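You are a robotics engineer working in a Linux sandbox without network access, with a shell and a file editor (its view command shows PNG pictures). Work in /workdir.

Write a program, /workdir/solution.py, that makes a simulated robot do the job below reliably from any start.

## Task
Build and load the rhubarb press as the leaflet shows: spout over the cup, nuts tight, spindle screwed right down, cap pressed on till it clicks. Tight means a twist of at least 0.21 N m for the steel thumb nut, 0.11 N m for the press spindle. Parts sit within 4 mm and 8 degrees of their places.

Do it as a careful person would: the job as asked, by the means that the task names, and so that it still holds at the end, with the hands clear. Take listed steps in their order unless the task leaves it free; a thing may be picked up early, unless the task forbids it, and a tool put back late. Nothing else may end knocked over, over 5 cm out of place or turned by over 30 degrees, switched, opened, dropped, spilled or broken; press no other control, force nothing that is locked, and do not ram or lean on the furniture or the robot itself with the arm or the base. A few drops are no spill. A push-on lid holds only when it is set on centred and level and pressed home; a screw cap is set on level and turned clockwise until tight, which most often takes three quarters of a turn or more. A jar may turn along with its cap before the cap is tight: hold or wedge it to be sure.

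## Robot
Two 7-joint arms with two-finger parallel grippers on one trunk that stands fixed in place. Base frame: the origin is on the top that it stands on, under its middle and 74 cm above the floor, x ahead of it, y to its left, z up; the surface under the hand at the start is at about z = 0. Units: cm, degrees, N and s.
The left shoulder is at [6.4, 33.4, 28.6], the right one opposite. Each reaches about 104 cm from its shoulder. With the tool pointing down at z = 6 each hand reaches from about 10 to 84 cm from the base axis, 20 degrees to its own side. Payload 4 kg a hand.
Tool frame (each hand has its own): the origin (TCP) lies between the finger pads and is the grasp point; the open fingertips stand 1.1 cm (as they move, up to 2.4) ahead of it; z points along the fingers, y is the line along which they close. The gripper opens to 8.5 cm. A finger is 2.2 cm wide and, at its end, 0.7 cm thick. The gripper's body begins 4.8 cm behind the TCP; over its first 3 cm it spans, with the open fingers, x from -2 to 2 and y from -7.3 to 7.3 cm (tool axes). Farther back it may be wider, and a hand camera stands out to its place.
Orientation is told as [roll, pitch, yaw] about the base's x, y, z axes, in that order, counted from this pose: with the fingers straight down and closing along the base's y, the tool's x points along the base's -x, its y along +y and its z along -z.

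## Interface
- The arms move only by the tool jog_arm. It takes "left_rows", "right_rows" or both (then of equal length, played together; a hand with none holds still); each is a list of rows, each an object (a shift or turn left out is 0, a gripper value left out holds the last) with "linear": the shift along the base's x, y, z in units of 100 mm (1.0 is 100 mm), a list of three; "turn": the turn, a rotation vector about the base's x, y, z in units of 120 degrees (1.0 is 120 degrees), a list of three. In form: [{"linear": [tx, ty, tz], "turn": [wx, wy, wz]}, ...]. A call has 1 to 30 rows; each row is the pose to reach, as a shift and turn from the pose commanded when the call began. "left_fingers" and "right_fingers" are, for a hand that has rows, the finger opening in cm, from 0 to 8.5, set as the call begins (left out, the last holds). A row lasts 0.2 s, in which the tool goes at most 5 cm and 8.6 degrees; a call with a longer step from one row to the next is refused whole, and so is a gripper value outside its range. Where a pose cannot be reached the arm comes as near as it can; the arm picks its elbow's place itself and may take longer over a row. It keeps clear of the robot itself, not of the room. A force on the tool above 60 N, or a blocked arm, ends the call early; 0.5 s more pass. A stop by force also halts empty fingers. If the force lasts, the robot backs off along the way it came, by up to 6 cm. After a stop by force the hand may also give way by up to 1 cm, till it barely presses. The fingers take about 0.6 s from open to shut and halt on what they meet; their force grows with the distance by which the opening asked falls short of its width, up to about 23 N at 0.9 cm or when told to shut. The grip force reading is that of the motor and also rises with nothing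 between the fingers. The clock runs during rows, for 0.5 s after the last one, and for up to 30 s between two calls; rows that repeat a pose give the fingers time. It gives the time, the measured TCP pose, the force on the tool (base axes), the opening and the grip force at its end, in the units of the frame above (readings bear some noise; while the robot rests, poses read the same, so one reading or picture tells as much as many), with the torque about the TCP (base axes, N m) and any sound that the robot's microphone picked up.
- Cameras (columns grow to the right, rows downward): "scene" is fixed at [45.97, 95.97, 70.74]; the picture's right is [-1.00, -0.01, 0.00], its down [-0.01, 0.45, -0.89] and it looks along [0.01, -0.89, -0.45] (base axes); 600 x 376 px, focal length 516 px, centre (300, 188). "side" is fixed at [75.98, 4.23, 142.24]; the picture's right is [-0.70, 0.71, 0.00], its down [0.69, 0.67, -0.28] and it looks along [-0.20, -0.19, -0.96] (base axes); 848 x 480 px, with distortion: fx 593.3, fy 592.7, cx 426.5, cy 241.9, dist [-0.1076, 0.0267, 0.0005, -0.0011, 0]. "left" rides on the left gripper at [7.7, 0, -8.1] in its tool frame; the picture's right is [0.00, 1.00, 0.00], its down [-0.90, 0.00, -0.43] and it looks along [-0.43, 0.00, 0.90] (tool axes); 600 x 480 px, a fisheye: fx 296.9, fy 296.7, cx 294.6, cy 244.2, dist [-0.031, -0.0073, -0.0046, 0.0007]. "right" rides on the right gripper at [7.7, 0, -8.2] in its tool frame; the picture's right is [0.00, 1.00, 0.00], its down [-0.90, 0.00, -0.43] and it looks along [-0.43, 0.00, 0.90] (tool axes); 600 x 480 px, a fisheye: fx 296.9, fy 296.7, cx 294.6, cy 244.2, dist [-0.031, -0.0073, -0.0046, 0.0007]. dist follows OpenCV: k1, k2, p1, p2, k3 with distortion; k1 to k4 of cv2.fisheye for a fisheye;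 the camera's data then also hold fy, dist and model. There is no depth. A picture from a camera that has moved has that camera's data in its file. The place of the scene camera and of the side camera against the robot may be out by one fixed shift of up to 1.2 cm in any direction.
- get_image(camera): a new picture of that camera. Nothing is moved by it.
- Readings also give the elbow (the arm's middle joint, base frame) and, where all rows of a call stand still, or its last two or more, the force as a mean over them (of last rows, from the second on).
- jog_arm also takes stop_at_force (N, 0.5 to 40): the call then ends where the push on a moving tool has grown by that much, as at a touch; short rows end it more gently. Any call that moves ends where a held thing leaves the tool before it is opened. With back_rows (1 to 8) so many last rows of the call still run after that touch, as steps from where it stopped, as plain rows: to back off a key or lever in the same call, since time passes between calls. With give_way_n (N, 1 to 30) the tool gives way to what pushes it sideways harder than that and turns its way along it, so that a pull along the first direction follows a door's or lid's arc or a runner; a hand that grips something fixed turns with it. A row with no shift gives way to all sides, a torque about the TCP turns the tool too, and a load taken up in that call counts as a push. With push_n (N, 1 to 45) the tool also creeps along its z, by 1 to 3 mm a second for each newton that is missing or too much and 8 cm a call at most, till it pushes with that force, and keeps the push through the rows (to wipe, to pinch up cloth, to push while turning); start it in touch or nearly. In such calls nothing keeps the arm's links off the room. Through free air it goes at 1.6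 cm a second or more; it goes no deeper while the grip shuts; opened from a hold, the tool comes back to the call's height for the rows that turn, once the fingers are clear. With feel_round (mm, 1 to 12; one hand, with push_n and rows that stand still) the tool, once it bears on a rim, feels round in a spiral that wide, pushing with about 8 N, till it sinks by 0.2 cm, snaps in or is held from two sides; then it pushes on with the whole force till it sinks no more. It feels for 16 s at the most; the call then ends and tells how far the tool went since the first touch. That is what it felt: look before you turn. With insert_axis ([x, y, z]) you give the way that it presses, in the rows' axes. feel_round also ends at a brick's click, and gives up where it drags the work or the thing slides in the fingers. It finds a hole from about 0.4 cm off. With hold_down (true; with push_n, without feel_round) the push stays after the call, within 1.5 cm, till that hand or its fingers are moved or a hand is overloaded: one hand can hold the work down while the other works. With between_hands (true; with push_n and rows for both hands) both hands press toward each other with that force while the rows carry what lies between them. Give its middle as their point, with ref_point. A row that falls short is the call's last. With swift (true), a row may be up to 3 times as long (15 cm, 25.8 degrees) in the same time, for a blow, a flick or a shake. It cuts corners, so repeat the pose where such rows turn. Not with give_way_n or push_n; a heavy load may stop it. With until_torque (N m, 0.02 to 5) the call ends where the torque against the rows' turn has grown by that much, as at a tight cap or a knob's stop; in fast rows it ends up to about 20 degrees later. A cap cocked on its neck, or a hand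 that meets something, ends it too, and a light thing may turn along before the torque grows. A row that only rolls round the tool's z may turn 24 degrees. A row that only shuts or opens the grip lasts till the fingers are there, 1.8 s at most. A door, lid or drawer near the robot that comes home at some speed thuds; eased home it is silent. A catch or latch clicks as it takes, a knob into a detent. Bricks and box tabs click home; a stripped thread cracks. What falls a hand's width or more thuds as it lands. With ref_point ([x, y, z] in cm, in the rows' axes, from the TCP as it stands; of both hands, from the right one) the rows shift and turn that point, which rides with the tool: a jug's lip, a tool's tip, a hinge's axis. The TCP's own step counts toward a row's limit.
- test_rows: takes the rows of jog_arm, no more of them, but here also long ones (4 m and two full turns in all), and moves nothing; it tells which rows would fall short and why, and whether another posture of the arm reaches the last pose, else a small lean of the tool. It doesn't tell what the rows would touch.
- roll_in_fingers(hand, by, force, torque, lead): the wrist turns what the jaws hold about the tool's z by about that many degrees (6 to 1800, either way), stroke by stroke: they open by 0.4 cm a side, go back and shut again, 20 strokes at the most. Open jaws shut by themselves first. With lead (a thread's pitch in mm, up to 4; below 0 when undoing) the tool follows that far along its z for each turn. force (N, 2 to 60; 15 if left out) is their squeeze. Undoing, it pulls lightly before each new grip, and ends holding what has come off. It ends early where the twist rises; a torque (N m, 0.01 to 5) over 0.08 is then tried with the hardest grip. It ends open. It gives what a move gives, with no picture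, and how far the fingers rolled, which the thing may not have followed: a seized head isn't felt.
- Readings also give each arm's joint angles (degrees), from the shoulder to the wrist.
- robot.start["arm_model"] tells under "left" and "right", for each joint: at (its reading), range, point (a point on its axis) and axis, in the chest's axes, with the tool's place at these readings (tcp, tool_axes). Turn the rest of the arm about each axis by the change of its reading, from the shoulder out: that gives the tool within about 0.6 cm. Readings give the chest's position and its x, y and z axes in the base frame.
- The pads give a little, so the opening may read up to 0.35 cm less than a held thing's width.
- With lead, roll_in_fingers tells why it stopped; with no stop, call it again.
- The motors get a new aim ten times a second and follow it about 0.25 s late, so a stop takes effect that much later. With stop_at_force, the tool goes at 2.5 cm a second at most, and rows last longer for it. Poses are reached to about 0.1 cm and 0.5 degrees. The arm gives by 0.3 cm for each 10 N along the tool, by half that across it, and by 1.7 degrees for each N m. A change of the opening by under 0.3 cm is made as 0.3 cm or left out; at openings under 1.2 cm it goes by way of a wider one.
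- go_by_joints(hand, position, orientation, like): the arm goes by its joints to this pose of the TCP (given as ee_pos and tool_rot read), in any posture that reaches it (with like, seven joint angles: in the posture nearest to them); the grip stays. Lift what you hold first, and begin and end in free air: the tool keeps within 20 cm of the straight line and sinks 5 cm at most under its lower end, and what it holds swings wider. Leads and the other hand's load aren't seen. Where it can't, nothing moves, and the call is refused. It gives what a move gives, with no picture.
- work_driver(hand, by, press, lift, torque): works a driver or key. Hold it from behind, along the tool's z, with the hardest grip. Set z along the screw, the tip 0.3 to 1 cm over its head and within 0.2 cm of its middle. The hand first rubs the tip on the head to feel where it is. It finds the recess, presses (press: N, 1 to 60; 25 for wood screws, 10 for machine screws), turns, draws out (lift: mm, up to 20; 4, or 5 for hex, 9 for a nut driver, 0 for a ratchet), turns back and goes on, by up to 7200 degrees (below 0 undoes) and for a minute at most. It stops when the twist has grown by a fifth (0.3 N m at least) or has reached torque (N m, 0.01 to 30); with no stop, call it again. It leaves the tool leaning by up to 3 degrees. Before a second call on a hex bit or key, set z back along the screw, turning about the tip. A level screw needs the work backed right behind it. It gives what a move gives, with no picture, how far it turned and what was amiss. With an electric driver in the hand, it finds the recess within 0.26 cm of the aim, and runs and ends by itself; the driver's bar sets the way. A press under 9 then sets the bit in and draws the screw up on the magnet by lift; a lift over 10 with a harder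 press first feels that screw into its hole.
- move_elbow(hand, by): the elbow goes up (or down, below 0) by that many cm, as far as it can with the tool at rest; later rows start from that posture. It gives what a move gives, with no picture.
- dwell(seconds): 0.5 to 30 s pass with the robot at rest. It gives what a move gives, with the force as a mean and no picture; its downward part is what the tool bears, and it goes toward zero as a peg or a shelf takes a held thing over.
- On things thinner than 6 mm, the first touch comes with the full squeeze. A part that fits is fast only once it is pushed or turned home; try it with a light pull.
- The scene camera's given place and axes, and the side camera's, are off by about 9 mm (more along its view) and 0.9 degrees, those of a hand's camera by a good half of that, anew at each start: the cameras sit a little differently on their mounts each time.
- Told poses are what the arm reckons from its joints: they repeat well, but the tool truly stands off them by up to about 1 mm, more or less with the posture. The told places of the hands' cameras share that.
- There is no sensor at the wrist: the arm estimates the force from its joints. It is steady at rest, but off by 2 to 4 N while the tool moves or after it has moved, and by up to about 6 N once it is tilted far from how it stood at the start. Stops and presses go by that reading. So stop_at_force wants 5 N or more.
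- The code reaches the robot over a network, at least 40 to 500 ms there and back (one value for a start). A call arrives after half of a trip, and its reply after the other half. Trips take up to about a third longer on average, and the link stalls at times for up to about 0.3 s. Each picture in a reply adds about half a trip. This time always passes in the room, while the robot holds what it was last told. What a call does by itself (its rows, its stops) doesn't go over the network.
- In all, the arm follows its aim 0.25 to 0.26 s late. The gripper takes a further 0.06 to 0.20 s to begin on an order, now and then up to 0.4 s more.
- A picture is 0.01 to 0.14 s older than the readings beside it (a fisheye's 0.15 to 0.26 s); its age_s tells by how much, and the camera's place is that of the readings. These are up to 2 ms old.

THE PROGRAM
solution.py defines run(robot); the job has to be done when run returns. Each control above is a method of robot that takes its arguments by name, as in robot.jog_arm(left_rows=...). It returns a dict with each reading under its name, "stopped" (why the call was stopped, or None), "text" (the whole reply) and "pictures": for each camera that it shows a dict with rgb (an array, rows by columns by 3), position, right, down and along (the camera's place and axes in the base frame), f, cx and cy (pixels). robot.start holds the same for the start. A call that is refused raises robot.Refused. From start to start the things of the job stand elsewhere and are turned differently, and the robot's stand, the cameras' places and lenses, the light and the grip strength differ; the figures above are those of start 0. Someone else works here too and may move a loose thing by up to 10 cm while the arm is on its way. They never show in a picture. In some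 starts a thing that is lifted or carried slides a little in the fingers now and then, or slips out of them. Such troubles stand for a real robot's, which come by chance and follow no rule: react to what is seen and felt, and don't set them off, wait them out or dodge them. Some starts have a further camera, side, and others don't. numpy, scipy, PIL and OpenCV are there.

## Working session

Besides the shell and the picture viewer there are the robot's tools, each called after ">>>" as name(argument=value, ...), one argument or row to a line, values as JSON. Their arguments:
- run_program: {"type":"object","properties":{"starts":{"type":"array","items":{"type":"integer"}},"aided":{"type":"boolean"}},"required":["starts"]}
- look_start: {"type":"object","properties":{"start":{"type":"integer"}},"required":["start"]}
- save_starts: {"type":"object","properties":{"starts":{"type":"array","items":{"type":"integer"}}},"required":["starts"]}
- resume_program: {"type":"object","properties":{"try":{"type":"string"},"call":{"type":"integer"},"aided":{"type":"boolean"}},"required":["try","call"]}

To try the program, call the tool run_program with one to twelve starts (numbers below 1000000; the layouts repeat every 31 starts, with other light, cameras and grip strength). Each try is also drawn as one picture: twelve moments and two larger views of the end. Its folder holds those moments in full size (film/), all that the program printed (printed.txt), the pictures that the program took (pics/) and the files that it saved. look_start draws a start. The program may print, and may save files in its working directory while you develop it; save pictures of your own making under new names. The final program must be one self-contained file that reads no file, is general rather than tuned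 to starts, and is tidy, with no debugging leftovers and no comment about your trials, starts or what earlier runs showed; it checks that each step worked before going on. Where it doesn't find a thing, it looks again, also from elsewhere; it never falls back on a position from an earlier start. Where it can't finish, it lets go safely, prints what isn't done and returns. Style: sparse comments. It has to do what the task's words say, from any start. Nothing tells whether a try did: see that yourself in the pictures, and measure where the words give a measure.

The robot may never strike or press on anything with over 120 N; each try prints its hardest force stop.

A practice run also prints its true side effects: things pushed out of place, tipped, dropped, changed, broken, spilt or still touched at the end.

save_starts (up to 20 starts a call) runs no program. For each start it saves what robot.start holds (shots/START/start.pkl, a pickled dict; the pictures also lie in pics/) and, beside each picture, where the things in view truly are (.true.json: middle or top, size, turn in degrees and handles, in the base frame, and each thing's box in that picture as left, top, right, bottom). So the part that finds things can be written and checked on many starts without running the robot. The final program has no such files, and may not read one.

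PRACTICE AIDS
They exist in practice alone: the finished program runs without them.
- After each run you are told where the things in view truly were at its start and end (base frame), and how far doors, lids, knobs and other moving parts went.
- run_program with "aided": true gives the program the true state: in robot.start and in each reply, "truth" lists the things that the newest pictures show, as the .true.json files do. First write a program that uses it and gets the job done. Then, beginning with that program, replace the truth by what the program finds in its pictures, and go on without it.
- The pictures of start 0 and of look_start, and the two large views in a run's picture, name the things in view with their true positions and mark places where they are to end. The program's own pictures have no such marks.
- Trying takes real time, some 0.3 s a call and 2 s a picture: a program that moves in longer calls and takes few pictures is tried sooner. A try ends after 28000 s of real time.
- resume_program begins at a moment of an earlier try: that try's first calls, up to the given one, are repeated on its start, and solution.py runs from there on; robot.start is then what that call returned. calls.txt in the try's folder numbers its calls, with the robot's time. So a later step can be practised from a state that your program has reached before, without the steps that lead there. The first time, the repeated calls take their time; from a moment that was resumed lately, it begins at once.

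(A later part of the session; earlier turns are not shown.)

```bash
cd /workdir && cat src/g_world.py src/h_hand.py src/i_plan.py
```

```text
# ---------------------------------------------------------------- the room and paths through it

TALLEST, GRAIN = 27.0, 0.75


def kind_of(name):
    return name.rstrip("0123456789")


class World:
    """Where things are, and how much room there is among them."""

    def __init__(self):
        self.poses = {}
        self.fixtures = [Shape([tube(4.8, 0, 6), box(8.5, 3.8, 4, 14, x=-2.5), box(5, 2.3, 12, 100, x=-3)])]
        self.parked, self.built = {}, []
        self.gaps, self.corner = None, None
        self.walls = np.array([[0, 0, -np.inf]])
        self.free = np.zeros((0, 4))

    def put(self, name, pose):
        """Notes where a thing is; what is built on the base goes along with it."""
        for rider in self.built if name == "base" else ():
            self.poses[rider] = pose @ inv(self.poses["base"]) @ self.poses[rider]
        self.poses[name] = pose

    def clutter(self, points):
        """Distance to whatever is not part of the job."""
        if self.gaps is None:
            return points[..., 2] - TALLEST
        x, y, z = np.moveaxis((points - self.corner) / GRAIN, -1, 0)
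        return ndimage.map_coordinates(self.gaps, [y, x, z], order=1, mode="nearest")

    def things(self, skip=(), also=()):
        return [(SHAPES[kind_of(name)], pose) for name, pose in [*self.poses.items(), *also] if name not in skip]

    def clearance(self, points, radii, skip=(), sunk=0.0, most=4.0):
        """Least distance to anything, for each row of balls."""
        room = np.minimum(points[..., 2] + sunk, most + radii)
        room = np.minimum(room, self.clutter(points))
        room = np.minimum(room, -(points[..., :2] @ self.walls[:, :2].T + self.walls[:, 2]).max(-1))
        for shape, pose in self.things(skip) + [(shape, np.eye(4)) for shape in [*self.fixtures, *self.parked.values()]]:
            near = np.linalg.norm(points - apply(pose, shape.middle), axis=-1) < shape.reach + most + radii
            if near.any():
                local = apply(inv(pose), points[near])
                room[near] = np.minimum(room[near], shape.distance(local))
        return (room - radii).min(-1)

    def hidden(self, view, points, skip=(), grow=0.08):
        """Which points the fingers or other things hide from a view."""
        eye, hidden = view.pose[:3, 3], np.zeros(len(points), bool)
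        rays = unit(points - eye)
        fingers = [] if view.tool is None else [(finger_shape(view.gap), view.tool)]
        for shape, pose in self.things(skip, view.load.items()) + fingers:
            toward = apply(pose, shape.middle) - eye
            near = toward @ toward - (rays @ toward) ** 2 < (shape.reach + 2 * grow) ** 2
            if near.any():
                back = inv(pose)
                hidden[near] |= shape.hides(apply(back, eye), apply(back, points[near] - 3 * grow * rays[near]), grow)
        return hidden


def carry(poses, points):
    return np.einsum("nij,mj->nmi", poses[:, :3, :3], points) + poses[:, None, :3, 3]


def link_clearance(arm, world, q, balls):
    """Room between the arm's links and the things or its own hand."""
    tools, joints, _ = arm.chain(q)
    t = np.linspace(0, 1, 7)[None, :, None]
    upper, fore = (joints[:, i:i + 1] + t * (joints[:, i + 2:i + 3] - joints[:, i:i + 1]) for i in (1, 3))
    links = np.hstack([upper[:, 3:], fore])
    bulky = balls[balls[:, 3] > 0.8]
    own = np.linalg.norm(carry(tools, bulky[:, :3])[:, :, None] - upper[:, None, :5], axis=-1) - bulky[:, 3:] - 5.0
    return np.minimum(world.clearance(links, np.full(links.shape[1], 5.0)), own.min((1, 2)))


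def plan_path(arm, world, balls, start, goal, margin=2.0):
    """Clear ways from one posture to another, as lists of postures, the cheapest first."""
    def room(q):
        return np.minimum(world.clearance(carry(arm.chain(q)[0], balls[:, :3]), balls[:, 3]), link_clearance(arm, world, q, balls))

    known = {}

    def clear(a, b):
        key = (a.tobytes(), b.tobytes())
        if key not in known:
            ends = arm.chain([a, b])[0]
            n = 3 + int(np.abs(a - b).max() / 6 + np.linalg.norm(ends[0, :3, 3] - ends[1, :3, 3]) / 1.5)
            r = room(np.linspace(a, b, n))
            wanted = np.full(n, margin)
            for end, posture in ((0, start), (-1, goal)):
                if (a, b)[end] is posture:
                    wanted = np.minimum(wanted, r[end] - 0.1 + 0.4 * np.abs(np.linspace(0, 1, n) + end) * margin)
            known[key] = bool((r >= wanted).all())
        return known[key]

    def above(q):
        T = arm.chain(q)[0][0]
        w = T[:3, 3] - arm.wrist * T[:3, 2] - arm.shoulder
        inward = unit([w[0], w[1], 0]) * np.clip((50 - math.hypot(w[0], w[1])) / 30, -0.7, 0.7)
        lifts = [(dz, pull) for dz in (3, 7, 12, 18, 26) for pull in (0, 1)]
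        goals = np.array([shifted(T, dz * (UP + pull * inward)) for dz, pull in lifts])
        found, ok = arm.refine(np.tile(q, (len(goals), 1)), goals, np.array([1, 1, 0, 1, 1, 1, 1.0]), 15)
        ok &= (arm.slack(found) > 0.3) & (np.abs(found - q).max(1) < 70)
        return [(0, q)] + [(dz + pull, f) for (dz, pull), f, good in zip(lifts, found, ok) if good]

    ends = []
    for (_, a), (_, b) in sorted(itertools.product(above(start), above(goal)), key=lambda ab: ab[0][0] + ab[1][0]):
        if (a is start or clear(start, a)) and (b is goal or clear(b, goal)):
            ends.append((a, b))
            if clear(a, b):
                yield [q for q in (a, b) if q is not start and q is not goal] + [goal]
    random = np.random.default_rng(0)
    for a, b in ends[::max(len(ends) // 12, 1)]:
        detours = a + random.random((40, 1)) * (b - a) + random.normal(size=(40, 7)) * [15, 10, 5, 15, 5, 15, 60]
        for via in detours[(room(detours) > margin) & (arm.slack(detours) > 0.5)][:12]:
            if clear(a, via) and clear(via, b):
                yield [q for q in (a, via, b) if q is not start and q is not goal] + [goal]


def map_walls(world, bench, shoulders):
    """Walls may rise wherever the bench ends, but not where the leaflet's reader would stand."""
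    inside = [bench[:, :2], *(ring(20, 0)[:, :2] + shoulder[:2] for shoulder in shoulders)]
    for name, pose in world.poses.items():
        if name == "leaflet":
            front = pose[:2, 1] * np.sign(pose[:2, 1] @ (world.poses["base"] - pose)[:2, 3])
            inside.append(bench[:, :2] + 35 * front)
        else:
            inside.append(ring(12, 0)[:, :2] + pose[:2, 3])
    corners = cv2.approxPolyDP(cv2.convexHull(np.float32(np.vstack(inside))), 1.5, True)
    world.walls = ConvexHull(corners[:, 0]).equations


def map_clutter(world, views, shoulders):
    """Bounds the height of whatever else stands about, and notes where the bench is bare."""
    chart = Chart(world, views, world.poses["base"][:2, 3], 72, GRAIN)
    top = chart.bench()[1]
    map_walls(world, chart.cells[top], shoulders)

    def sees_bench(points):
        seen, bare = np.zeros((2, len(points)), bool)
        for view in views:
            pixels = view.project(points)
            shown = view.inside(pixels) & ~world.hidden(view, points, grow=0.5)
            seen |= shown
            bare |= shown & (likeness(view.sample(pixels, view.tones), "bench") > 0.5)
        return seen, bare

    seen, bare = np.zeros((2, *top.shape), bool)
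    seen[top], bare[top] = sees_bench(chart.cells[top])
    known = np.zeros(top.shape, np.uint8)
    for name, pose in world.poses.items():
        cv2.fillConvexPoly(known, np.int32(np.round((footprint(name, pose) - chart.cells[0, 0, :2]) / chart.step)), 1)
    known = ndimage.binary_dilation(known, iterations=2)
    for shape in world.fixtures:
        known |= shape.distance(chart.cells.reshape(-1, 3) + 5 * UP).reshape(top.shape) < 4
    other = ndimage.binary_opening(ndimage.binary_erosion(top, iterations=2) & seen & ~bare & ~known, np.ones((2, 2)))
    heights = np.interp(ndimage.distance_transform_edt(~top) * chart.step, [8, 9, 30, 31], [0, 6, 6, TALLEST])
    for z in np.arange(0.5, TALLEST, 1.5):
        heights[other] = z + 1.5
        if other.any():
            other[other] = ~sees_bench(chart.cells[other] + UP * (z + 1.5))[1]
    levels = np.arange(0, 36, chart.step)
    world.gaps = np.float32(ndimage.distance_transform_edt(heights[..., None] <= levels) * chart.step - 0.6)
    world.corner = chart.cells[0, 0]
    room = ndimage.distance_transform_edt(top & (heights == 0) & (bare | known)) * chart.step
    world.free = np.dstack([chart.cells, room])[::4, ::4].reshape(-1, 4)


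# ---------------------------------------------------------------- one arm at work

class Trouble(Exception):
    """A step did not go as it should."""


class Hand:
    """One arm with its gripper, its camera and what it holds."""

    def __init__(self, robot, side, world, readings):
        self.robot, self.side, self.world, self.reply = robot, side, world, readings
        self.arm = Arm(robot.start, side)
        self.aim = self.pose
        self.camera = inv(self.pose) @ View(robot.start["pictures"][side]).told
        self.mount, self.calibrated = np.eye(4), False
        self.load, self.hold, self.seat, self.held, self.fumbles = None, None, None, None, 0
        self.sounds = ""
        world.fixtures.append(Shape([tube(5.0, 0, 33, 0.0, *self.arm.shoulder[:2])]))

    def reading(self, name):
        return np.array(self.reply[f"{self.side}_{name}"])

    pose = property(lambda self: reading_frame(self.reply, self.side))
    joints = property(lambda self: self.reading("joint angles"))
    gap = property(lambda self: float(self.reading("finger_gap")))
    force = property(lambda self: self.reading("contact_force"))

    def order(self, control, **arguments):
        self.reply.update(getattr(self.robot, control)(**arguments))
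        self.sounds += "".join(line for line in self.reply["text"].splitlines() if line.startswith("heard"))
        if self.load is not None and not self.holding():
            self.aim = self.pose
            raise Trouble(f"the {self.load} slipped out of the fingers")
        return self.reply["stopped"]

    def holding(self):
        return self.load is not None and self.gap > self.held - min(0.6 * self.held, 0.7)

    def jog(self, poses, fingers=None, **options):
        rows = [{"linear": list((T[:3, 3] - self.aim[:3, 3]) / 10), "turn": list(turn_between(self.aim, T) / 120)} for T in poses]
        if fingers is not None:
            options[self.side + "_fingers"] = float(np.clip(fingers, 0, 8.5))
        stopped = self.order("jog_arm", **{self.side + "_rows": rows}, **options)
        strayed = np.linalg.norm(self.pose[:3, 3] - poses[-1][:3, 3]) > 0.5
        self.aim = self.pose if stopped or strayed or "push_n" in options or "give_way_n" in options else poses[-1]
        return stopped

    def slide(self, goal, step=2.5, **options):
        """Goes straight to a pose; tells why it stopped short, if it did."""
        start = self.aim
        n = max(1, math.ceil(max(np.linalg.norm(goal[:3, 3] - start[:3, 3]) / step, np.linalg.norm(turn_between(start, goal)) / 6)))
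        poses = [between(start, goal, (i + 1) / n) for i in range(n)]
        for first in range(0, n, 30):
            stopped = self.jog(poses[first:first + 30], **options)
            if stopped:
                return stopped
        return None

    def fingers(self, gap):
        self.jog([self.aim] * 3, gap)

    def press(self, force, **options):
        """Pushes straight down."""
        return self.jog([self.aim] * 5, push_n=force, insert_axis=[0, 0, -1], **options)

    def turn_about(self, point, degrees, force):
        """Turns anticlockwise about the upright through a point, pushing down the while."""
        n = math.ceil(abs(degrees) / 6)
        rows = [{"turn": [0, 0, degrees * (i + 1) / n / 120]} for i in range(n)]
        self.order("jog_arm", **{self.side + "_rows": rows}, ref_point=[*(point - self.aim[:3, 3])[:2], 0], push_n=force, insert_axis=[0, 0, -1])
        self.aim = self.pose

    def swing(self, q, goal=None):
        """Goes by the joints to a posture, in pieces that keep the tool near their chords."""
        way = np.linspace(self.joints, q, 25)
        poses = self.arm.chain(way)[0]
        if goal is not None:
            poses[-1] = goal
        done = 0
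        while done < 24:
            for end in range(24, done, -1):
                p = poses[done:end + 1, :3, 3]
                bow = np.linalg.norm(p - np.linspace(p[0], p[-1], len(p)), axis=1).max()
                if bow < 14 and p[:, 2].min() > min(p[0, 2], p[-1, 2]) - 3:
                    break
            angles = Rotation.from_matrix(poses[end, :3, :3] @ DOWN).as_euler("xyz", degrees=True)
            stopped = self.order("go_by_joints", hand=self.side, position=list(poses[end, :3, 3]), orientation=list(angles), like=list(way[end]))
            self.aim, done = self.pose if stopped else poses[end], end
            if stopped:
                raise Trouble("stopped on the way: " + stopped)

    def balls(self, gap=None):
        balls = hand_balls(self.gap if gap is None else gap)
        if self.load is None:
            return balls
        cloud = apply(self.seat, SHAPES[kind_of(self.load)].cloud)
        return np.vstack([balls, np.c_[cloud, np.zeros(len(cloud))]])

    def travel(self, q, goal=None):
        """Takes a clear way to a posture; tells whether there was one."""
        for refusals in range(3):
            path = next(itertools.islice(plan_path(self.arm, self.world, self.balls(), self.joints, q), refusals * 3, None), None)
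            if path is None:
                break
            try:
                for via in path:
                    self.swing(via, goal if via is q else None)
                return True
            except self.robot.Refused as refusal:
                note("refused", refusal, self.joints, via)
        return False

    def shift(self, goal):
        """A short move that ends more exactly than a jog does."""
        q, reached = (v[0] for v in self.arm.refine([self.joints], goal[None]))
        with contextlib.suppress(self.robot.Refused):
            if reached and self.arm.slack(q) > 0.2 and np.abs(q - self.joints).max() < 20:
                return self.swing(q, goal)
        self.slide(goal)

    def postures(self, poses, balls):
        """A posture for each pose, and what it costs; the cost is infinite where there is none."""
        q, cost = np.zeros((len(poses), 7)), np.full(len(poses), np.inf)
        for swivel in (0, 30, -30, 60, -60):
            left = np.flatnonzero(np.isinf(cost))
            if len(left):
                q[left], slack = self.arm.solve(poses[left], swivel)
                good = (slack > 0.6) & (link_clearance(self.arm, self.world, q[left], balls) > 1.2)
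                cost[left[good]] = abs(swivel) / 2 + 20 * np.maximum(1.2 - slack[good], 0)
        return q, cost

    def visit(self, poses, costs=0.0, roll=0):
        """Goes to the handiest of these poses that it can; gives its index, or None."""
        poses, balls = np.array(poses), self.balls()
        q, cost = self.postures(poses, balls)
        cost += costs + 0.2 * np.abs(q - self.joints).max(1) + self.arm.cramped(q, roll)
        cost[self.world.clearance(carry(poses, balls[:, :3]), balls[:, 3]) < 1.5] = np.inf
        for i in np.argsort(cost)[:5]:
            if np.isfinite(cost[i]) and self.travel(q[i], poses[i]):
                return i
        return None

    def looking(self, at, yaw, pitch, distance):
        T = tool_frame((0, 0, 0), yaw, pitch)
        eye = T @ self.camera @ self.mount
        return shifted(T, at - distance * eye[:3, 2] - eye[:3, 3])

    def look(self):
        picture = self.robot.get_image(camera=self.side)["pictures"][self.side]
        return View(picture, self.mount, self.pose, round(self.gap, 2), {self.load: self.pose @ self.seat} if self.load else {})

    def park(self):
        """Folds the arm up over its own shoulder."""
        self.slide(raised(self.aim, np.clip(44 - self.aim[2, 3], 0, 10)))
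        q = self.joints
        if not self.travel(np.array([q[0], -8, 0, 40, 0, 110, q[6]])):
            raise Trouble(f"the {self.side} arm finds no way to fold up")
        joints = [*self.arm.chain(self.joints)[1][0, 1::2], self.pose[:3, 3]]
        points = np.vstack([np.linspace(a, b, 5) for a, b in zip(joints, joints[1:])])
        self.world.parked[self.side] = Shape([Solid(frame(p), (6, 6, 6), 0.0) for p in points])


# ---------------------------------------------------------------- choosing grips

ROUND, QUARTERS = range(0, 360, 15), range(0, 360, 90)
PITCHES = (0, 10, -10, 20, -20, 32, -32, 45, -45, 58)
HOVER = 7.0


class Hold:
    """A way to hold a thing: the grip's height and radius from its axis, the least height of the
    fingertips, the width there and the opening to come in with; turns leave the thing the same."""

    def __init__(self, height, lowest, width, wide, turns=ROUND, radius=0.0):
        self.height, self.lowest, self.width, self.wide, self.turns, self.radius = height, lowest, width, wide, turns, radius
        self.parting = min(width + 0.9, 8.5)


HOLDS = {
    "cup": Hold(2.3, 1.0, 5.4, 7.2),
    "strainer": Hold(2.25, 1.2, 5.7, 7.4),
    "pan": Hold(1.4, 0.5, 0.3, 2.4, [0], radius=5.35),
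    "basket": Hold(5.2, 4.0, 0.65, 2.4, np.arange(16) * 22.5, radius=4.02),
    "bag": Hold(0.95, 0.15, 5.4, 7.4, QUARTERS),
    "disc": Hold(0.55, 0.1, 5.8, 7.4),
    "plate": Hold(2.0, 1.25, 2.8, 4.4),
    "beam": Hold(1.0, 0.15, 3.4, 5.0, [0, 180]),
    "nut": Hold(1.05, 0.4, 2.85, 4.5),
    "spindle": Hold(4.8, 4.3, 3.0, 4.5),
    "handle": Hold(0.7, 0.12, 2.2, 3.8, [0, 180]),
    "cap": Hold(0.9, 0.25, 2.2, 3.8),
}

# A lying spindle whose collar is hemmed in can be moved by its square, by its thread or end to end.
SPARE_HOLDS = [Hold(6.8, 0.5, 0.96, 2.3), Hold(2.4, 0.12, 1.2, 2.4), Hold(0.8, 0.12, 1.2, 2.4), Hold(3.85, 0.1, 7.7, 8.5)]


def lying_grips(hold):
    """Tool poses in the lying spindle's frame, and what they cost; the camera is best placed behind the pin."""
    if hold.width > 7:
        return [(tool_frame((0, 0, hold.height), 0, -90) @ flat(0, 0, 0.35 - tip_lead(hold.width), roll), 50) for roll in (90, -90)]
    grips, height = [], apply(LYING, UP * hold.height)[2]
    for yaw, sign in ((0, -1), (180, 1)):
        for pitch in range(66 if hold in SPARE_HOLDS else 24, 106, 6):
            depth = min(deepest(height - hold.lowest, pitch - lean_of(LYING)), 0.8) if hold in SPARE_HOLDS else 0.8
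            if depth > 0.25:
                tool = tool_frame((0, 0, hold.height), yaw, sign * pitch) @ flat(0, 0, depth - tip_lead(hold.width))
                grips.append((tool, 0.8 * abs(pitch - 42) + 25 * (yaw == 0)))
    return grips


def deepest(room, pitch):
    """How far the fingertips may reach past a grip that has so much room under it."""
    return (room - 0.8 * abs(math.sin(math.radians(pitch)))) / math.cos(math.radians(pitch))


def standing_grips(kind, hold, plumb):
    """Tool poses in a thing's frame, and what they cost."""
    grips = []
    for pitch in PITCHES:
        depth = min(deepest(hold.height - hold.lowest, pitch), 0.42 if kind == "bag" else 1.6)  # a bag let go from a deep grip tumbles
        if depth > 0.1 and abs(pitch) <= plumb:
            for around in range(-135, 136, 15) if kind == "pan" else [90] if kind == "basket" else [0]:
                for yaw in (0, 180) if hold.radius else [0]:
                    tool = tool_frame((0, hold.radius, hold.height), yaw, pitch) @ flat(0, 0, depth - tip_lead(hold.width))
                    grips.append((flat(0, 0, 0, around) @ tool, 0.8 * abs(pitch)))
    return grips


def rate_grips(hand, name, poses, grips, rise, gaps):
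    """For each pose of a thing and each grip: the posture with the hand raised over it, and a cost."""
    world, kind = hand.world, kind_of(name)
    tools = (poses[:, None] @ grips[None]).reshape(-1, 4, 4)
    balls = np.vstack([hand_balls(gap) for gap in gaps])
    body = balls[balls[:, 3] > 0.5]
    own = np.array([(SHAPES[kind].distance(apply(grip, body[:, :3])) - body[:, 3]).min() for grip in grips])
    points = carry(tools, balls[:, :3])
    room = np.where(((points[..., 2] - balls[:, 3]).min(1) > 0.0) & np.tile(own > 0.2, len(poses)), 2.0, -1.0)
    for dz in np.linspace(0, rise, 3 + int(rise / 1.6)):
        left = room > 0.1
        room[left] = np.minimum(room[left], world.clearance(points[left] + UP * dz, balls[:, 3], [name], sunk=9, most=2))
    q, cost = np.zeros((len(tools), 7)), np.full(len(tools), np.inf)
    left = np.flatnonzero(room > 0.1)
    if len(left):
        low, price = hand.postures(tools[left], balls)
        lifted = tools[left]
        lifted[:, 2, 3] += rise
        q[left], reached = hand.arm.refine(low, lifted)
        cost[left] = np.where(reached & (hand.arm.slack(q[left]) > 0.4), price + 60 * np.maximum(1 - room[left], 0) ** 2, np.inf)
    return q.reshape(len(poses), len(grips), 7), cost.reshape(len(poses), len(grips))


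def turned(pose, turns):
    return np.array([pose @ flat(0, 0, 0, turn) for turn in turns])
```

```bash
cd /workdir && cat src/j_eye.py src/k_move.py
```

```text
# ---------------------------------------------------------------- looking about

class Scout:
    """Moves a hand's camera about and keeps the world up to date."""

    def __init__(self, robot):
        self.robot, self.world = robot, World()
        readings = dict(robot.start)
        self.hands = [Hand(robot, side, self.world, readings) for side in ("left", "right")]
        self.hand = self.main = None
        self.astray = {}

    def use(self, hand):
        if hand is not self.hand:
            for other in self.hands:
                if other is not hand and other.side not in self.world.parked:
                    other.park()
            self.world.parked.pop(hand.side, None)
            self.hand = hand

    def look_at(self, place, distance=43.0, avoid=()):
        """A view from above a place with the camera turned away from the yaws to avoid, or None."""
        hand = self.hand
        ways = [(yaw, pitch, distance + more) for yaw in ROUND for pitch in (25, 10, -8) for more in (0, 6)
                if all(abs(wrap(yaw - other)) >= 80 for other in avoid)]
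        costs = np.array([25 - pitch + 3 * (far - distance) for _, pitch, far in ways])
        return None if hand.visit([hand.looking(place, *way) for way in ways], costs) is None else hand.look()

    def look_round(self, place, count, distance=43.0):
        views = []
        for _ in range(count):
            view = self.look_at(place, distance, [heading(-v.pose[:3, 1]) for v in views])
            views += [] if view is None else [view]
        return views

    def roll_round(self):
        """Views of the base from close above, between which only the wrist rolls."""
        hand, views = self.hand, []
        above = self.world.poses["base"][:3, 3] + 24 * UP
        if hand.visit([tool_frame(above, yaw) for yaw in ROUND]) is not None:
            q = hand.joints
            for roll in np.array([120, 0, -120]) * math.copysign(1, q[6]):
                if hand.travel(np.r_[q[:6], roll]):
                    views.append(hand.look())
        return views

    def calibrate(self, views, rolled=()):
        hand, views = self.hand, [*views, *rolled]
        result = calibrate(self.world, views, hand.camera, hand.mount, rolled)
        note("calibrated", len(views), result and np.r_[result[0][:3, 3], Rotation.from_matrix(result[0][:3, :3]).as_rotvec()], result and result[1][:3, 3])
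        if result is None:
            return False
        hand.mount, base = result
        hand.calibrated = True
        self.world.put("base", base)
        for view in views:
            view.pose = view.told @ hand.mount
        return True

    def find_base(self):
        """Finds the base, and calibrates the nearer arm's camera on it; gives the views taken."""
        world, start = self.world, self.robot.start
        views = [View(picture, tool=reading_frame(start, name) if name in ("left", "right") else None, gap=8.5)
                 for name, picture in start["pictures"].items()]
        places = red_places(world, views)[:3] + [np.array([x, y, 0.0]) for y in (-40, 40, 0) for x in (45, 70)]
        for _ in range(10):
            place = places.pop(0) if places else None
            if place is None:
                break
            self.use(min(self.hands, key=lambda hand: np.linalg.norm(hand.arm.shoulder - place)))
            world.poses.clear()
            views = self.look_round(place, 1)
            found = Chart(world, views, place, 30, 0.4).search("base") if views else []
            if found and found[0][0] > 0.25:
                world.poses["base"] = found[0][1]
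                for _ in range(2):
                    view = self.look_at(found[0][1][:3, 3], avoid=[heading(-v.pose[:3, 1]) for v in views])
                    views += [] if view is None else [view]
                if len(views) > 1 and self.calibrate(views):
                    return views
                places.insert(0, found[0][1][:3, 3])
        raise Trouble("the press base is not to be found")

    def take_stock(self, views):
        """Finds all that the views show; gives points spread over the bench."""
        world = self.world
        for view in views:
            view.pose = view.told @ self.hand.mount
        world.poses = {"base": world.poses["base"]}
        chart = Chart(world, views, world.poses["base"][:2, 3], 62, 0.3)
        top = chart.bench()[1]
        for name in NAMES:
            pose = find(world, chart, name, ndimage.binary_dilation(top, iterations=10))
            if pose is not None:
                world.poses[name] = pose
        chart.layers.clear()
        map_clutter(world, views, [hand.arm.shoulder for hand in self.hands])
        for hand in self.hands:
            hand.arm.low[1] = -40
        return chart.cells[::20, ::20][ndimage.binary_erosion(top, iterations=30)[::20, ::20]]

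    def survey(self):
        """Finds every part, looking more closely wherever one is, or may be, far from all views."""
        world = self.world
        views = self.find_base()
        self.main = self.hand
        bench, tried = self.take_stock(views), [world.poses["base"][:3, 3]]
        self.calibrate(views, self.roll_round())
        for _ in range(5):
            missing = [name for name in NAMES if name not in world.poses and name not in ("leaflet", "holder")]
            wanted = np.array([pose[:3, 3] for name, pose in world.poses.items() if name != "leaflet"]) * [1, 1, 0]
            wanted = wanted[distances(wanted, tried).min(1) > 19]
            if missing and not len(wanted):
                wanted = bench[(distances(bench, tried).min(1) > 17) & ~world.hidden(views[0], bench)]
            note("survey", len(views), "missing", missing, "wanted", len(wanted))
            if not len(wanted):
                break
            for _ in range(3):
                if len(wanted):
                    near = distances(wanted, wanted) < 17
                    group = near[np.argmax(near.sum(1) - 0.1 * distances(wanted, tried[:1])[:, 0])]
                    tried.append(wanted[group].mean(0))
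                    views += self.look_round(tried[-1], 1, 41)
                    wanted = wanted[~group]
            bench = self.take_stock(views)

    def check(self, name, views):
        """Whether a loose thing still stands where it was; None where the views can't tell."""
        pose, fit = fit_resting(self.world, name, self.world.poses[name], views, (8, 5, 3, 2, 1.5))
        if max(sight.share for sight in fit.sights) < 0.3:
            return None
        note("check", name, fit.support, pose[:2, 3] - self.world.poses[name][:2, 3])
        if fit.support > 0.4:
            self.world.put(name, pose)
        return fit.support > 0.4

    def search(self, name, place, views=()):
        """Looks for a thing that is not where it was, in ever wider circles."""
        world, views = self.world, list(views)
        skip = [name, *world.built] if name == "base" else [name]
        for count, distance, half in ((0, 0, 12), (1, 32, 16), (2, 36, 24), (3, 46, 45)):
            views += self.look_round(place * [1, 1, 0], count, distance)
            pose = find(world, Chart(world, views, place, half, 0.25, skip), name) if views else None
            note("search", name, len(views), pose is not None and pose[:2, 3] - place[:2])
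            if pose is not None:
                world.put(name, pose)
                return
        raise Trouble(f"the {name} is not to be found")
# ---------------------------------------------------------------- taking and setting down

class Place:
    """Where a thing is to rest, on the base or on the bench, and how it is to be brought there.

    It is carried in at rise and aimed from near, let go from drop, and gripped with a pitch of
    plumb at the most; the wrist is to have room to roll. It goes on or into its host, keyed to
    it or not, and the way in is sought in so many rings."""

    def __init__(self, rest, turns, on_base=True, drop=0.0, rise=HOVER, near=1.5, plumb=90, roll=0, host=None, keyed=False, rings=1):
        self.rest, self.turns, self.on_base = rest, turns, on_base
        self.drop, self.rise, self.near, self.plumb, self.roll = drop, rise, near, plumb, roll
        self.host, self.keyed, self.rings = host, keyed, rings

    def poses(self, world):
        """Poses to let go at."""
        pose = raised(world.poses["base"] @ self.rest if self.on_base else self.rest, self.drop)
        return np.array([frame(pose[:3, 3], rot("z", turn) @ pose[:3, :3]) for turn in self.turns])


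class Mover(Scout):
    """Picks things up and brings them to their places."""

    def rate(self, hand, name, hold, poses, place):
        """Grips for a thing, and for each of its poses and each grip a posture and the cost of going on to a place."""
        choice = lying_grips(hold) if lean_of(poses[0]) > 45 else standing_grips(kind_of(name), hold, place.plumb)
        grips, prices = map(np.array, zip(*choice))
        q, cost = rate_grips(hand, name, poses, grips, HOVER, (hold.width, hold.wide))
        if np.isfinite(cost).any():
            cost += rate_grips(hand, name, place.poses(self.world), grips, place.rise, (hold.width, hold.parting))[1].min(0)
        return grips, q, cost + prices

    def rate_places(self, place):
        """For each way in which the load may lie at a place, a posture over it and its cost."""
        hand = self.hand
        rated = rate_grips(hand, hand.load, place.poses(self.world), inv(hand.seat)[None], place.rise, (hand.hold.width, hand.hold.parting))
        return [v[:, 0] for v in rated]

    def plan(self, name, hold, place):
        """Ways to take a thing that let it be set at a place, as (cost, posture, tool pose), the best first."""
        hand, pose = self.hand, self.world.poses[name]
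        poses = turned(pose, [0] if lean_of(pose) > 45 else hold.turns)
        grips, q, cost = self.rate(hand, name, hold, poses, place)
        cost += 0.08 * np.abs(q - hand.joints).max(2)
        best = [np.unravel_index(i, cost.shape) for i in np.argsort(cost, axis=None)[:6]]
        return [(cost[i, j], q[i, j], poses[i] @ grips[j]) for i, j in best if np.isfinite(cost[i, j])]

    def take(self, name, hold, ways):
        """Grips a thing in the first of these ways that it can reach, and lifts it."""
        world, hand = self.world, self.hand
        hand.fingers(hold.wide)
        tool = next((tool for _, q, tool in ways if hand.travel(q, raised(tool, HOVER))), None)
        if tool is None:
            raise Trouble(f"no way leads to the {name}")
        grip = inv(world.poses[name]) @ tool
        self.review(name, hand.look())
        tool = world.poses[name] @ grip
        hand.shift(raised(tool, HOVER))
        if hand.slide(tool, stop_at_force=9):
            raise Trouble(f"the fingers met something on the way down to the {name}")
        hand.fingers(0)
        note("gripped", name, hand.gap, hand.force)
        if not hold.width - min(0.6 * hold.width, 0.4) < hand.gap < hold.width + 0.6:
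            hand.fingers(hold.wide)
            raise Trouble(f"the fingers got no proper hold of the {name}")
        hand.load, hand.hold, hand.held, hand.fumbles = name, hold, hand.gap, 0
        hand.seat = inv(hand.pose) @ world.poses.pop(name)
        self.see_load(hand.look(), resting=True)
        hand.slide(raised(hand.aim, HOVER))

    def review(self, name, view):
        """Makes sure that a thing, and those around it, still stand where they were."""
        world = self.world
        before = dict(world.poses)
        around = [other for other, pose in before.items() if other not in (name, "leaflet", *world.built) and apart(pose, view.tool) < 16]
        doubtful = [] if self.check(name, [view]) else [name]
        doubtful += [other for other in around if self.check(other, [view]) is False]
        aim = self.hand.aim
        for other in doubtful:
            self.search(other, before[other][:3, 3], [view])
        moved = [other for other in doubtful if apart(world.poses[other], before[other]) > 0.8]
        if moved or self.hand.aim is not aim:
            raise Trouble("not where they were: " + ", ".join(doubtful))

    def see_load(self, view, resting=False):
        """Whether the held thing is seen, and so how it sits in the fingers; once lifted, it may have slid down in them."""
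        hand, seat = self.hand, self.hand.seat
        eye, hidden = inv(view.pose) @ view.tool, functools.partial(self.world.hidden, skip=[hand.load])
        fall = frame(UP * (tip_lead(view.gap) - 0.7), rot("y", math.degrees(math.atan2(-view.tool[2, 0], -view.tool[2, 2]))))

        def fit(spread, guess=None):
            sight = Sight(view, SHAPES[kind_of(hand.load)], lambda x: eye @ fall @ twist(x) @ inv(fall) @ seat, hidden)
            return Fit([sight], spread, (5, 3, 2, 1.5), guess)

        def likeliest(spread, across, down, pivots):
            fits = [fit(spread, [x, 0, z, 0, pivot, 0]) for x in across for z in down for pivot in pivots]
            return max(fits, key=lambda f: f.support - 0.04 * np.linalg.norm(f.x[:3]) - 0.2 * abs(f.x[4]))

        if resting:
            best = likeliest([0.2, 0.1, 0.03, 0.003, 0.003, 0.02 * (len(LOOKS[kind_of(hand.load)][0]) > 1)], (0, -0.15, 0.15, -0.3, 0.3), [0], [0])
            note("seat", hand.load, best.support, best.x, dev=(view, best))
        else:
            best = likeliest([0.02, 0.05, 0.3, 0.004, 0.005, 0.004], [0], (0, -0.25, 0.25, 0.5, 0.75, 1), [0])
            free = likeliest([0.3, 0.05, 0.3, 0.01, 0.05, 0.01], (0, -0.3, 0.3), (best.x[2],), (0, -0.12, 0.12, -0.27, 0.27))
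            note("load", hand.load, best.support, best.x[2], free.support, free.support > 1.3 * best.support and free.x, dev=(view, best))
            best = free if free.support > 1.3 * best.support else best
        if best.support > 0.25:
            hand.seat = fall @ twist(best.x) @ inv(fall) @ seat
        return best.support > 0.25

    def see_base(self, view):
        """Pose of the base as this very posture of the arm reckons it."""
        world = self.world
        pose = world.poses["base"]
        sight = Sight(view, SHAPES["base"], lambda x: inv(view.pose) @ pose @ twist(x), functools.partial(world.hidden, skip=["base"]))
        fit = Fit([sight], [0.5, 0.5, 0.03, 0.0005, 0.0005, 0.05], (8, 5, 3, 2, 1.5))
        note("anchor", fit.support, sight.share, fit.x, dev=(view, fit))
        if sight.share < 0.12:
            return pose
        if fit.support < 0.4:
            self.astray["base"] = pose
            raise Trouble("the base is not where it was")
        seen = pose @ twist(fit.x)
        world.put("base", flat(*seen[:2, 3], 0, yaw_of(seen)))
        return seen

    def bring(self, place):
        """Holds the load just over its place; gives the pose that it is to be let go at."""
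        world, hand, name = self.world, self.hand, self.hand.load
        poses, grip = place.poses(world), inv(hand.seat)
        q, cost = self.rate_places(place)
        cost += 0.08 * np.abs(q - hand.joints).max(1) + hand.arm.cramped(q, place.roll)
        i = next((i for i in np.argsort(cost)[:5] if np.isfinite(cost[i]) and hand.travel(q[i], raised(poses[i] @ grip, place.rise))), None)
        if i is None:
            raise Trouble(f"no way leads to the {name}'s place")
        if not place.on_base:
            self.see_load(hand.look())
            return poses[i]
        relative = inv(world.poses["base"]) @ poses[i]

        def sighted():
            view = hand.look()
            if not self.see_load(view):
                raise Trouble(f"the {name} is not seen in the fingers")
            return view

        pose = self.see_base(sighted()) @ relative
        over = raised(pose @ inv(hand.seat), place.near)
        hand.shift(raised(over, hand.aim[2, 3] - over[2, 3]))
        if over[2, 3] < hand.aim[2, 3] - 4 and hand.slide(raised(over, 3)) or hand.slide(over, stop_at_force=10):
            raise Trouble(f"the {name} met something on its way down")
        sighted()
        hand.shift(raised(pose @ inv(hand.seat), place.near))
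        return pose

    def height(self, pose):
        return (self.hand.pose @ self.hand.seat)[2, 3] - pose[2, 3]

    def lower(self, pose):
        """Lowers the load till it bears on something; tells how high over the pose it then is."""
        hand, above = self.hand, self.height(pose)
        if above <= 0.8 or not hand.slide(raised(hand.aim, 0.6 - above), 0.25, stop_at_force=8):
            hand.slide(raised(hand.aim, -min(above, 0.6) - 0.45), 0.1, stop_at_force=5)
        note("lowered", self.height(pose), hand.force)
        return self.height(pose)

    def settle(self, pose, place):
        """Brings the load home from just over its place; where it stands up, taps round about."""
        hand, over = self.hand, self.hand.aim
        for offset in np.vstack([ring(0.2 * k, 0, max(6 * k, 1)) for k in range(place.rings + 1)]):
            if offset.any():
                hand.slide(raised(hand.aim, over[2, 3] - hand.aim[2, 3]), 0.5)
                hand.shift(shifted(over, offset))
            if self.lower(pose) < 0.4:
                return
            hand.press(8)
            for wiggle in (6, -12) if place.keyed else ():
                if self.height(pose) > 0.4:
                    hand.turn_about(pose[:3, 3], wiggle, 5)
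            if self.lower(pose) < 0.4:
                return
        raise Trouble(f"the {hand.load} stands {self.height(pose):.1f} cm too high")

    def release(self, pose, rise=HOVER):
        """Lets the load go, to rest at a pose, and draws back."""
        hand, name = self.hand, self.hand.load
        hand.load = None
        hand.fingers(hand.hold.parting)
        self.world.poses[name] = pose
        hand.slide(raised(hand.aim, rise))

    def set_down(self, place):
        hand = self.hand
        pose = self.bring(place)
        if place.drop:  # the fingers don't fit into the basket: they stop just over its rim
            tips = apply(hand.aim, finger_shape(round(hand.gap, 2)).cloud)[:, 2].min()
            if hand.slide(raised(hand.aim, RIM_Z + 0.25 - tips), 0.25, stop_at_force=6):
                raise Trouble(f"the {hand.load} met the basket")
        elif place.on_base:
            self.settle(pose, place)
            if hand.load == "spindle" and not (self.see_load(hand.look()) and lean_of(hand.pose @ hand.seat) < 12):
                raise Trouble("the spindle has turned in the fingers")
        else:
            self.lower(pose)
        self.release(raised(pose, -place.drop))

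    def stages(self, name, place=None):
        """Free places on the bench, from which the main hand can take a thing on to a place if one is given."""
        world, reach = self.world, SHAPES[kind_of(name)].reach
        at = self.hand.pose if self.hand.load else world.poses[name]
        spots = world.free[:, :3]
        room = np.minimum(world.free[:, 3], world.clearance(spots[:, None] + 0.7 * UP, np.zeros(1), sunk=99, most=16))
        cost = 4 * np.maximum(reach + 5 - room, 0) + 0.05 * distances(spots, [at[:3, 3]])[:, 0] + 0.5 * np.maximum(25 - spots[:, 0], 0)
        for hand in (self.main, self.hand):
            cost += np.maximum(np.abs(distances(spots, [hand.arm.shoulder])[:, 0] - 48) - 12, 0)
        cost[room < reach + 1] = np.inf
        for _ in range(6):
            if np.isfinite(cost.min(initial=np.inf)):
                spot = spots[cost.argmin()]
                cost[distances(spots, [spot])[:, 0] < 8] = np.inf
                stage = Place(flat(*spot) @ (LYING if name == "spindle" else np.eye(4)), ROUND, on_base=False)
                if place is not None:
                    onward = self.rate(self.main, name, HOLDS[kind_of(name)], stage.poses(world), place)[2].min(1)
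                    stage.turns = np.array(ROUND)[onward < min(onward.min() + 20, 200)]
                if len(stage.turns):
                    yield stage

    def put_aside(self, onward=None):
        """Sets the load down on a free place of the bench."""
        name = self.hand.load
        for stage in self.stages(name, onward):
            if np.isfinite(self.rate_places(stage)[1]).any():
                return self.set_down(stage)
        raise Trouble(f"there is no room to put the {name} down")

    def restage(self, hand, name, onward=None):
        """Whether a hand could move a thing to a free place of the bench."""
        world = self.world
        self.use(hand)
        if not hand.calibrated and not self.calibrate(self.look_round(world.poses["base"][:3, 3], 3)):
            raise Trouble(f"the {hand.side} camera does not see the base")
        holds = [HOLDS[kind_of(name)], *(SPARE_HOLDS if lean_of(world.poses[name]) > 45 else ())]
        for stage in self.stages(name, onward):
            hold, ways = min(((hold, self.plan(name, hold, stage)) for hold in holds), key=lambda way: way[1][0][0] if way[1] else np.inf)
            if ways:
                note("stage", hand.side, name, hold.height, stage.rest[:2, 3], ways[0][0])
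                self.take(name, hold, ways)
                self.set_down(stage)
                return True
        return False

    def fetch(self, name, place):
        """Gets a thing into the main hand so that it can go to its place, by way of the bench if need be."""
        world, hold = self.world, HOLDS[kind_of(name)]
        if self.hand.load is not None:
            self.put_aside(place)
        hands = sorted(self.hands, key=lambda hand: hand is not self.main)
        for _ in range(3):
            self.use(self.main)
            ways = self.plan(name, hold, place)
            note("ways", name, [(round(w[0]), round(lean_of(w[2] @ frame(axes=DOWN)))) for w in ways[:3]])
            if ways:
                return self.take(name, hold, ways)
            loose = [other for other in world.poses if kind_of(other) in HOLDS and other not in (name, *world.built)]
            gaps = {other: distances(footprint(name, world.poses[name])[:, 0], apply(world.poses[other], SHAPES[kind_of(other)].cloud)).min() for other in loose}
            moves = [(name, place)] + [(other, None) for other in sorted(loose, key=gaps.get) if gaps[other] < 8]
            if not any(self.restage(hand, *move) for move in moves for hand in hands):
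                break
        raise Trouble(f"no hand can get hold of the {name}")
```

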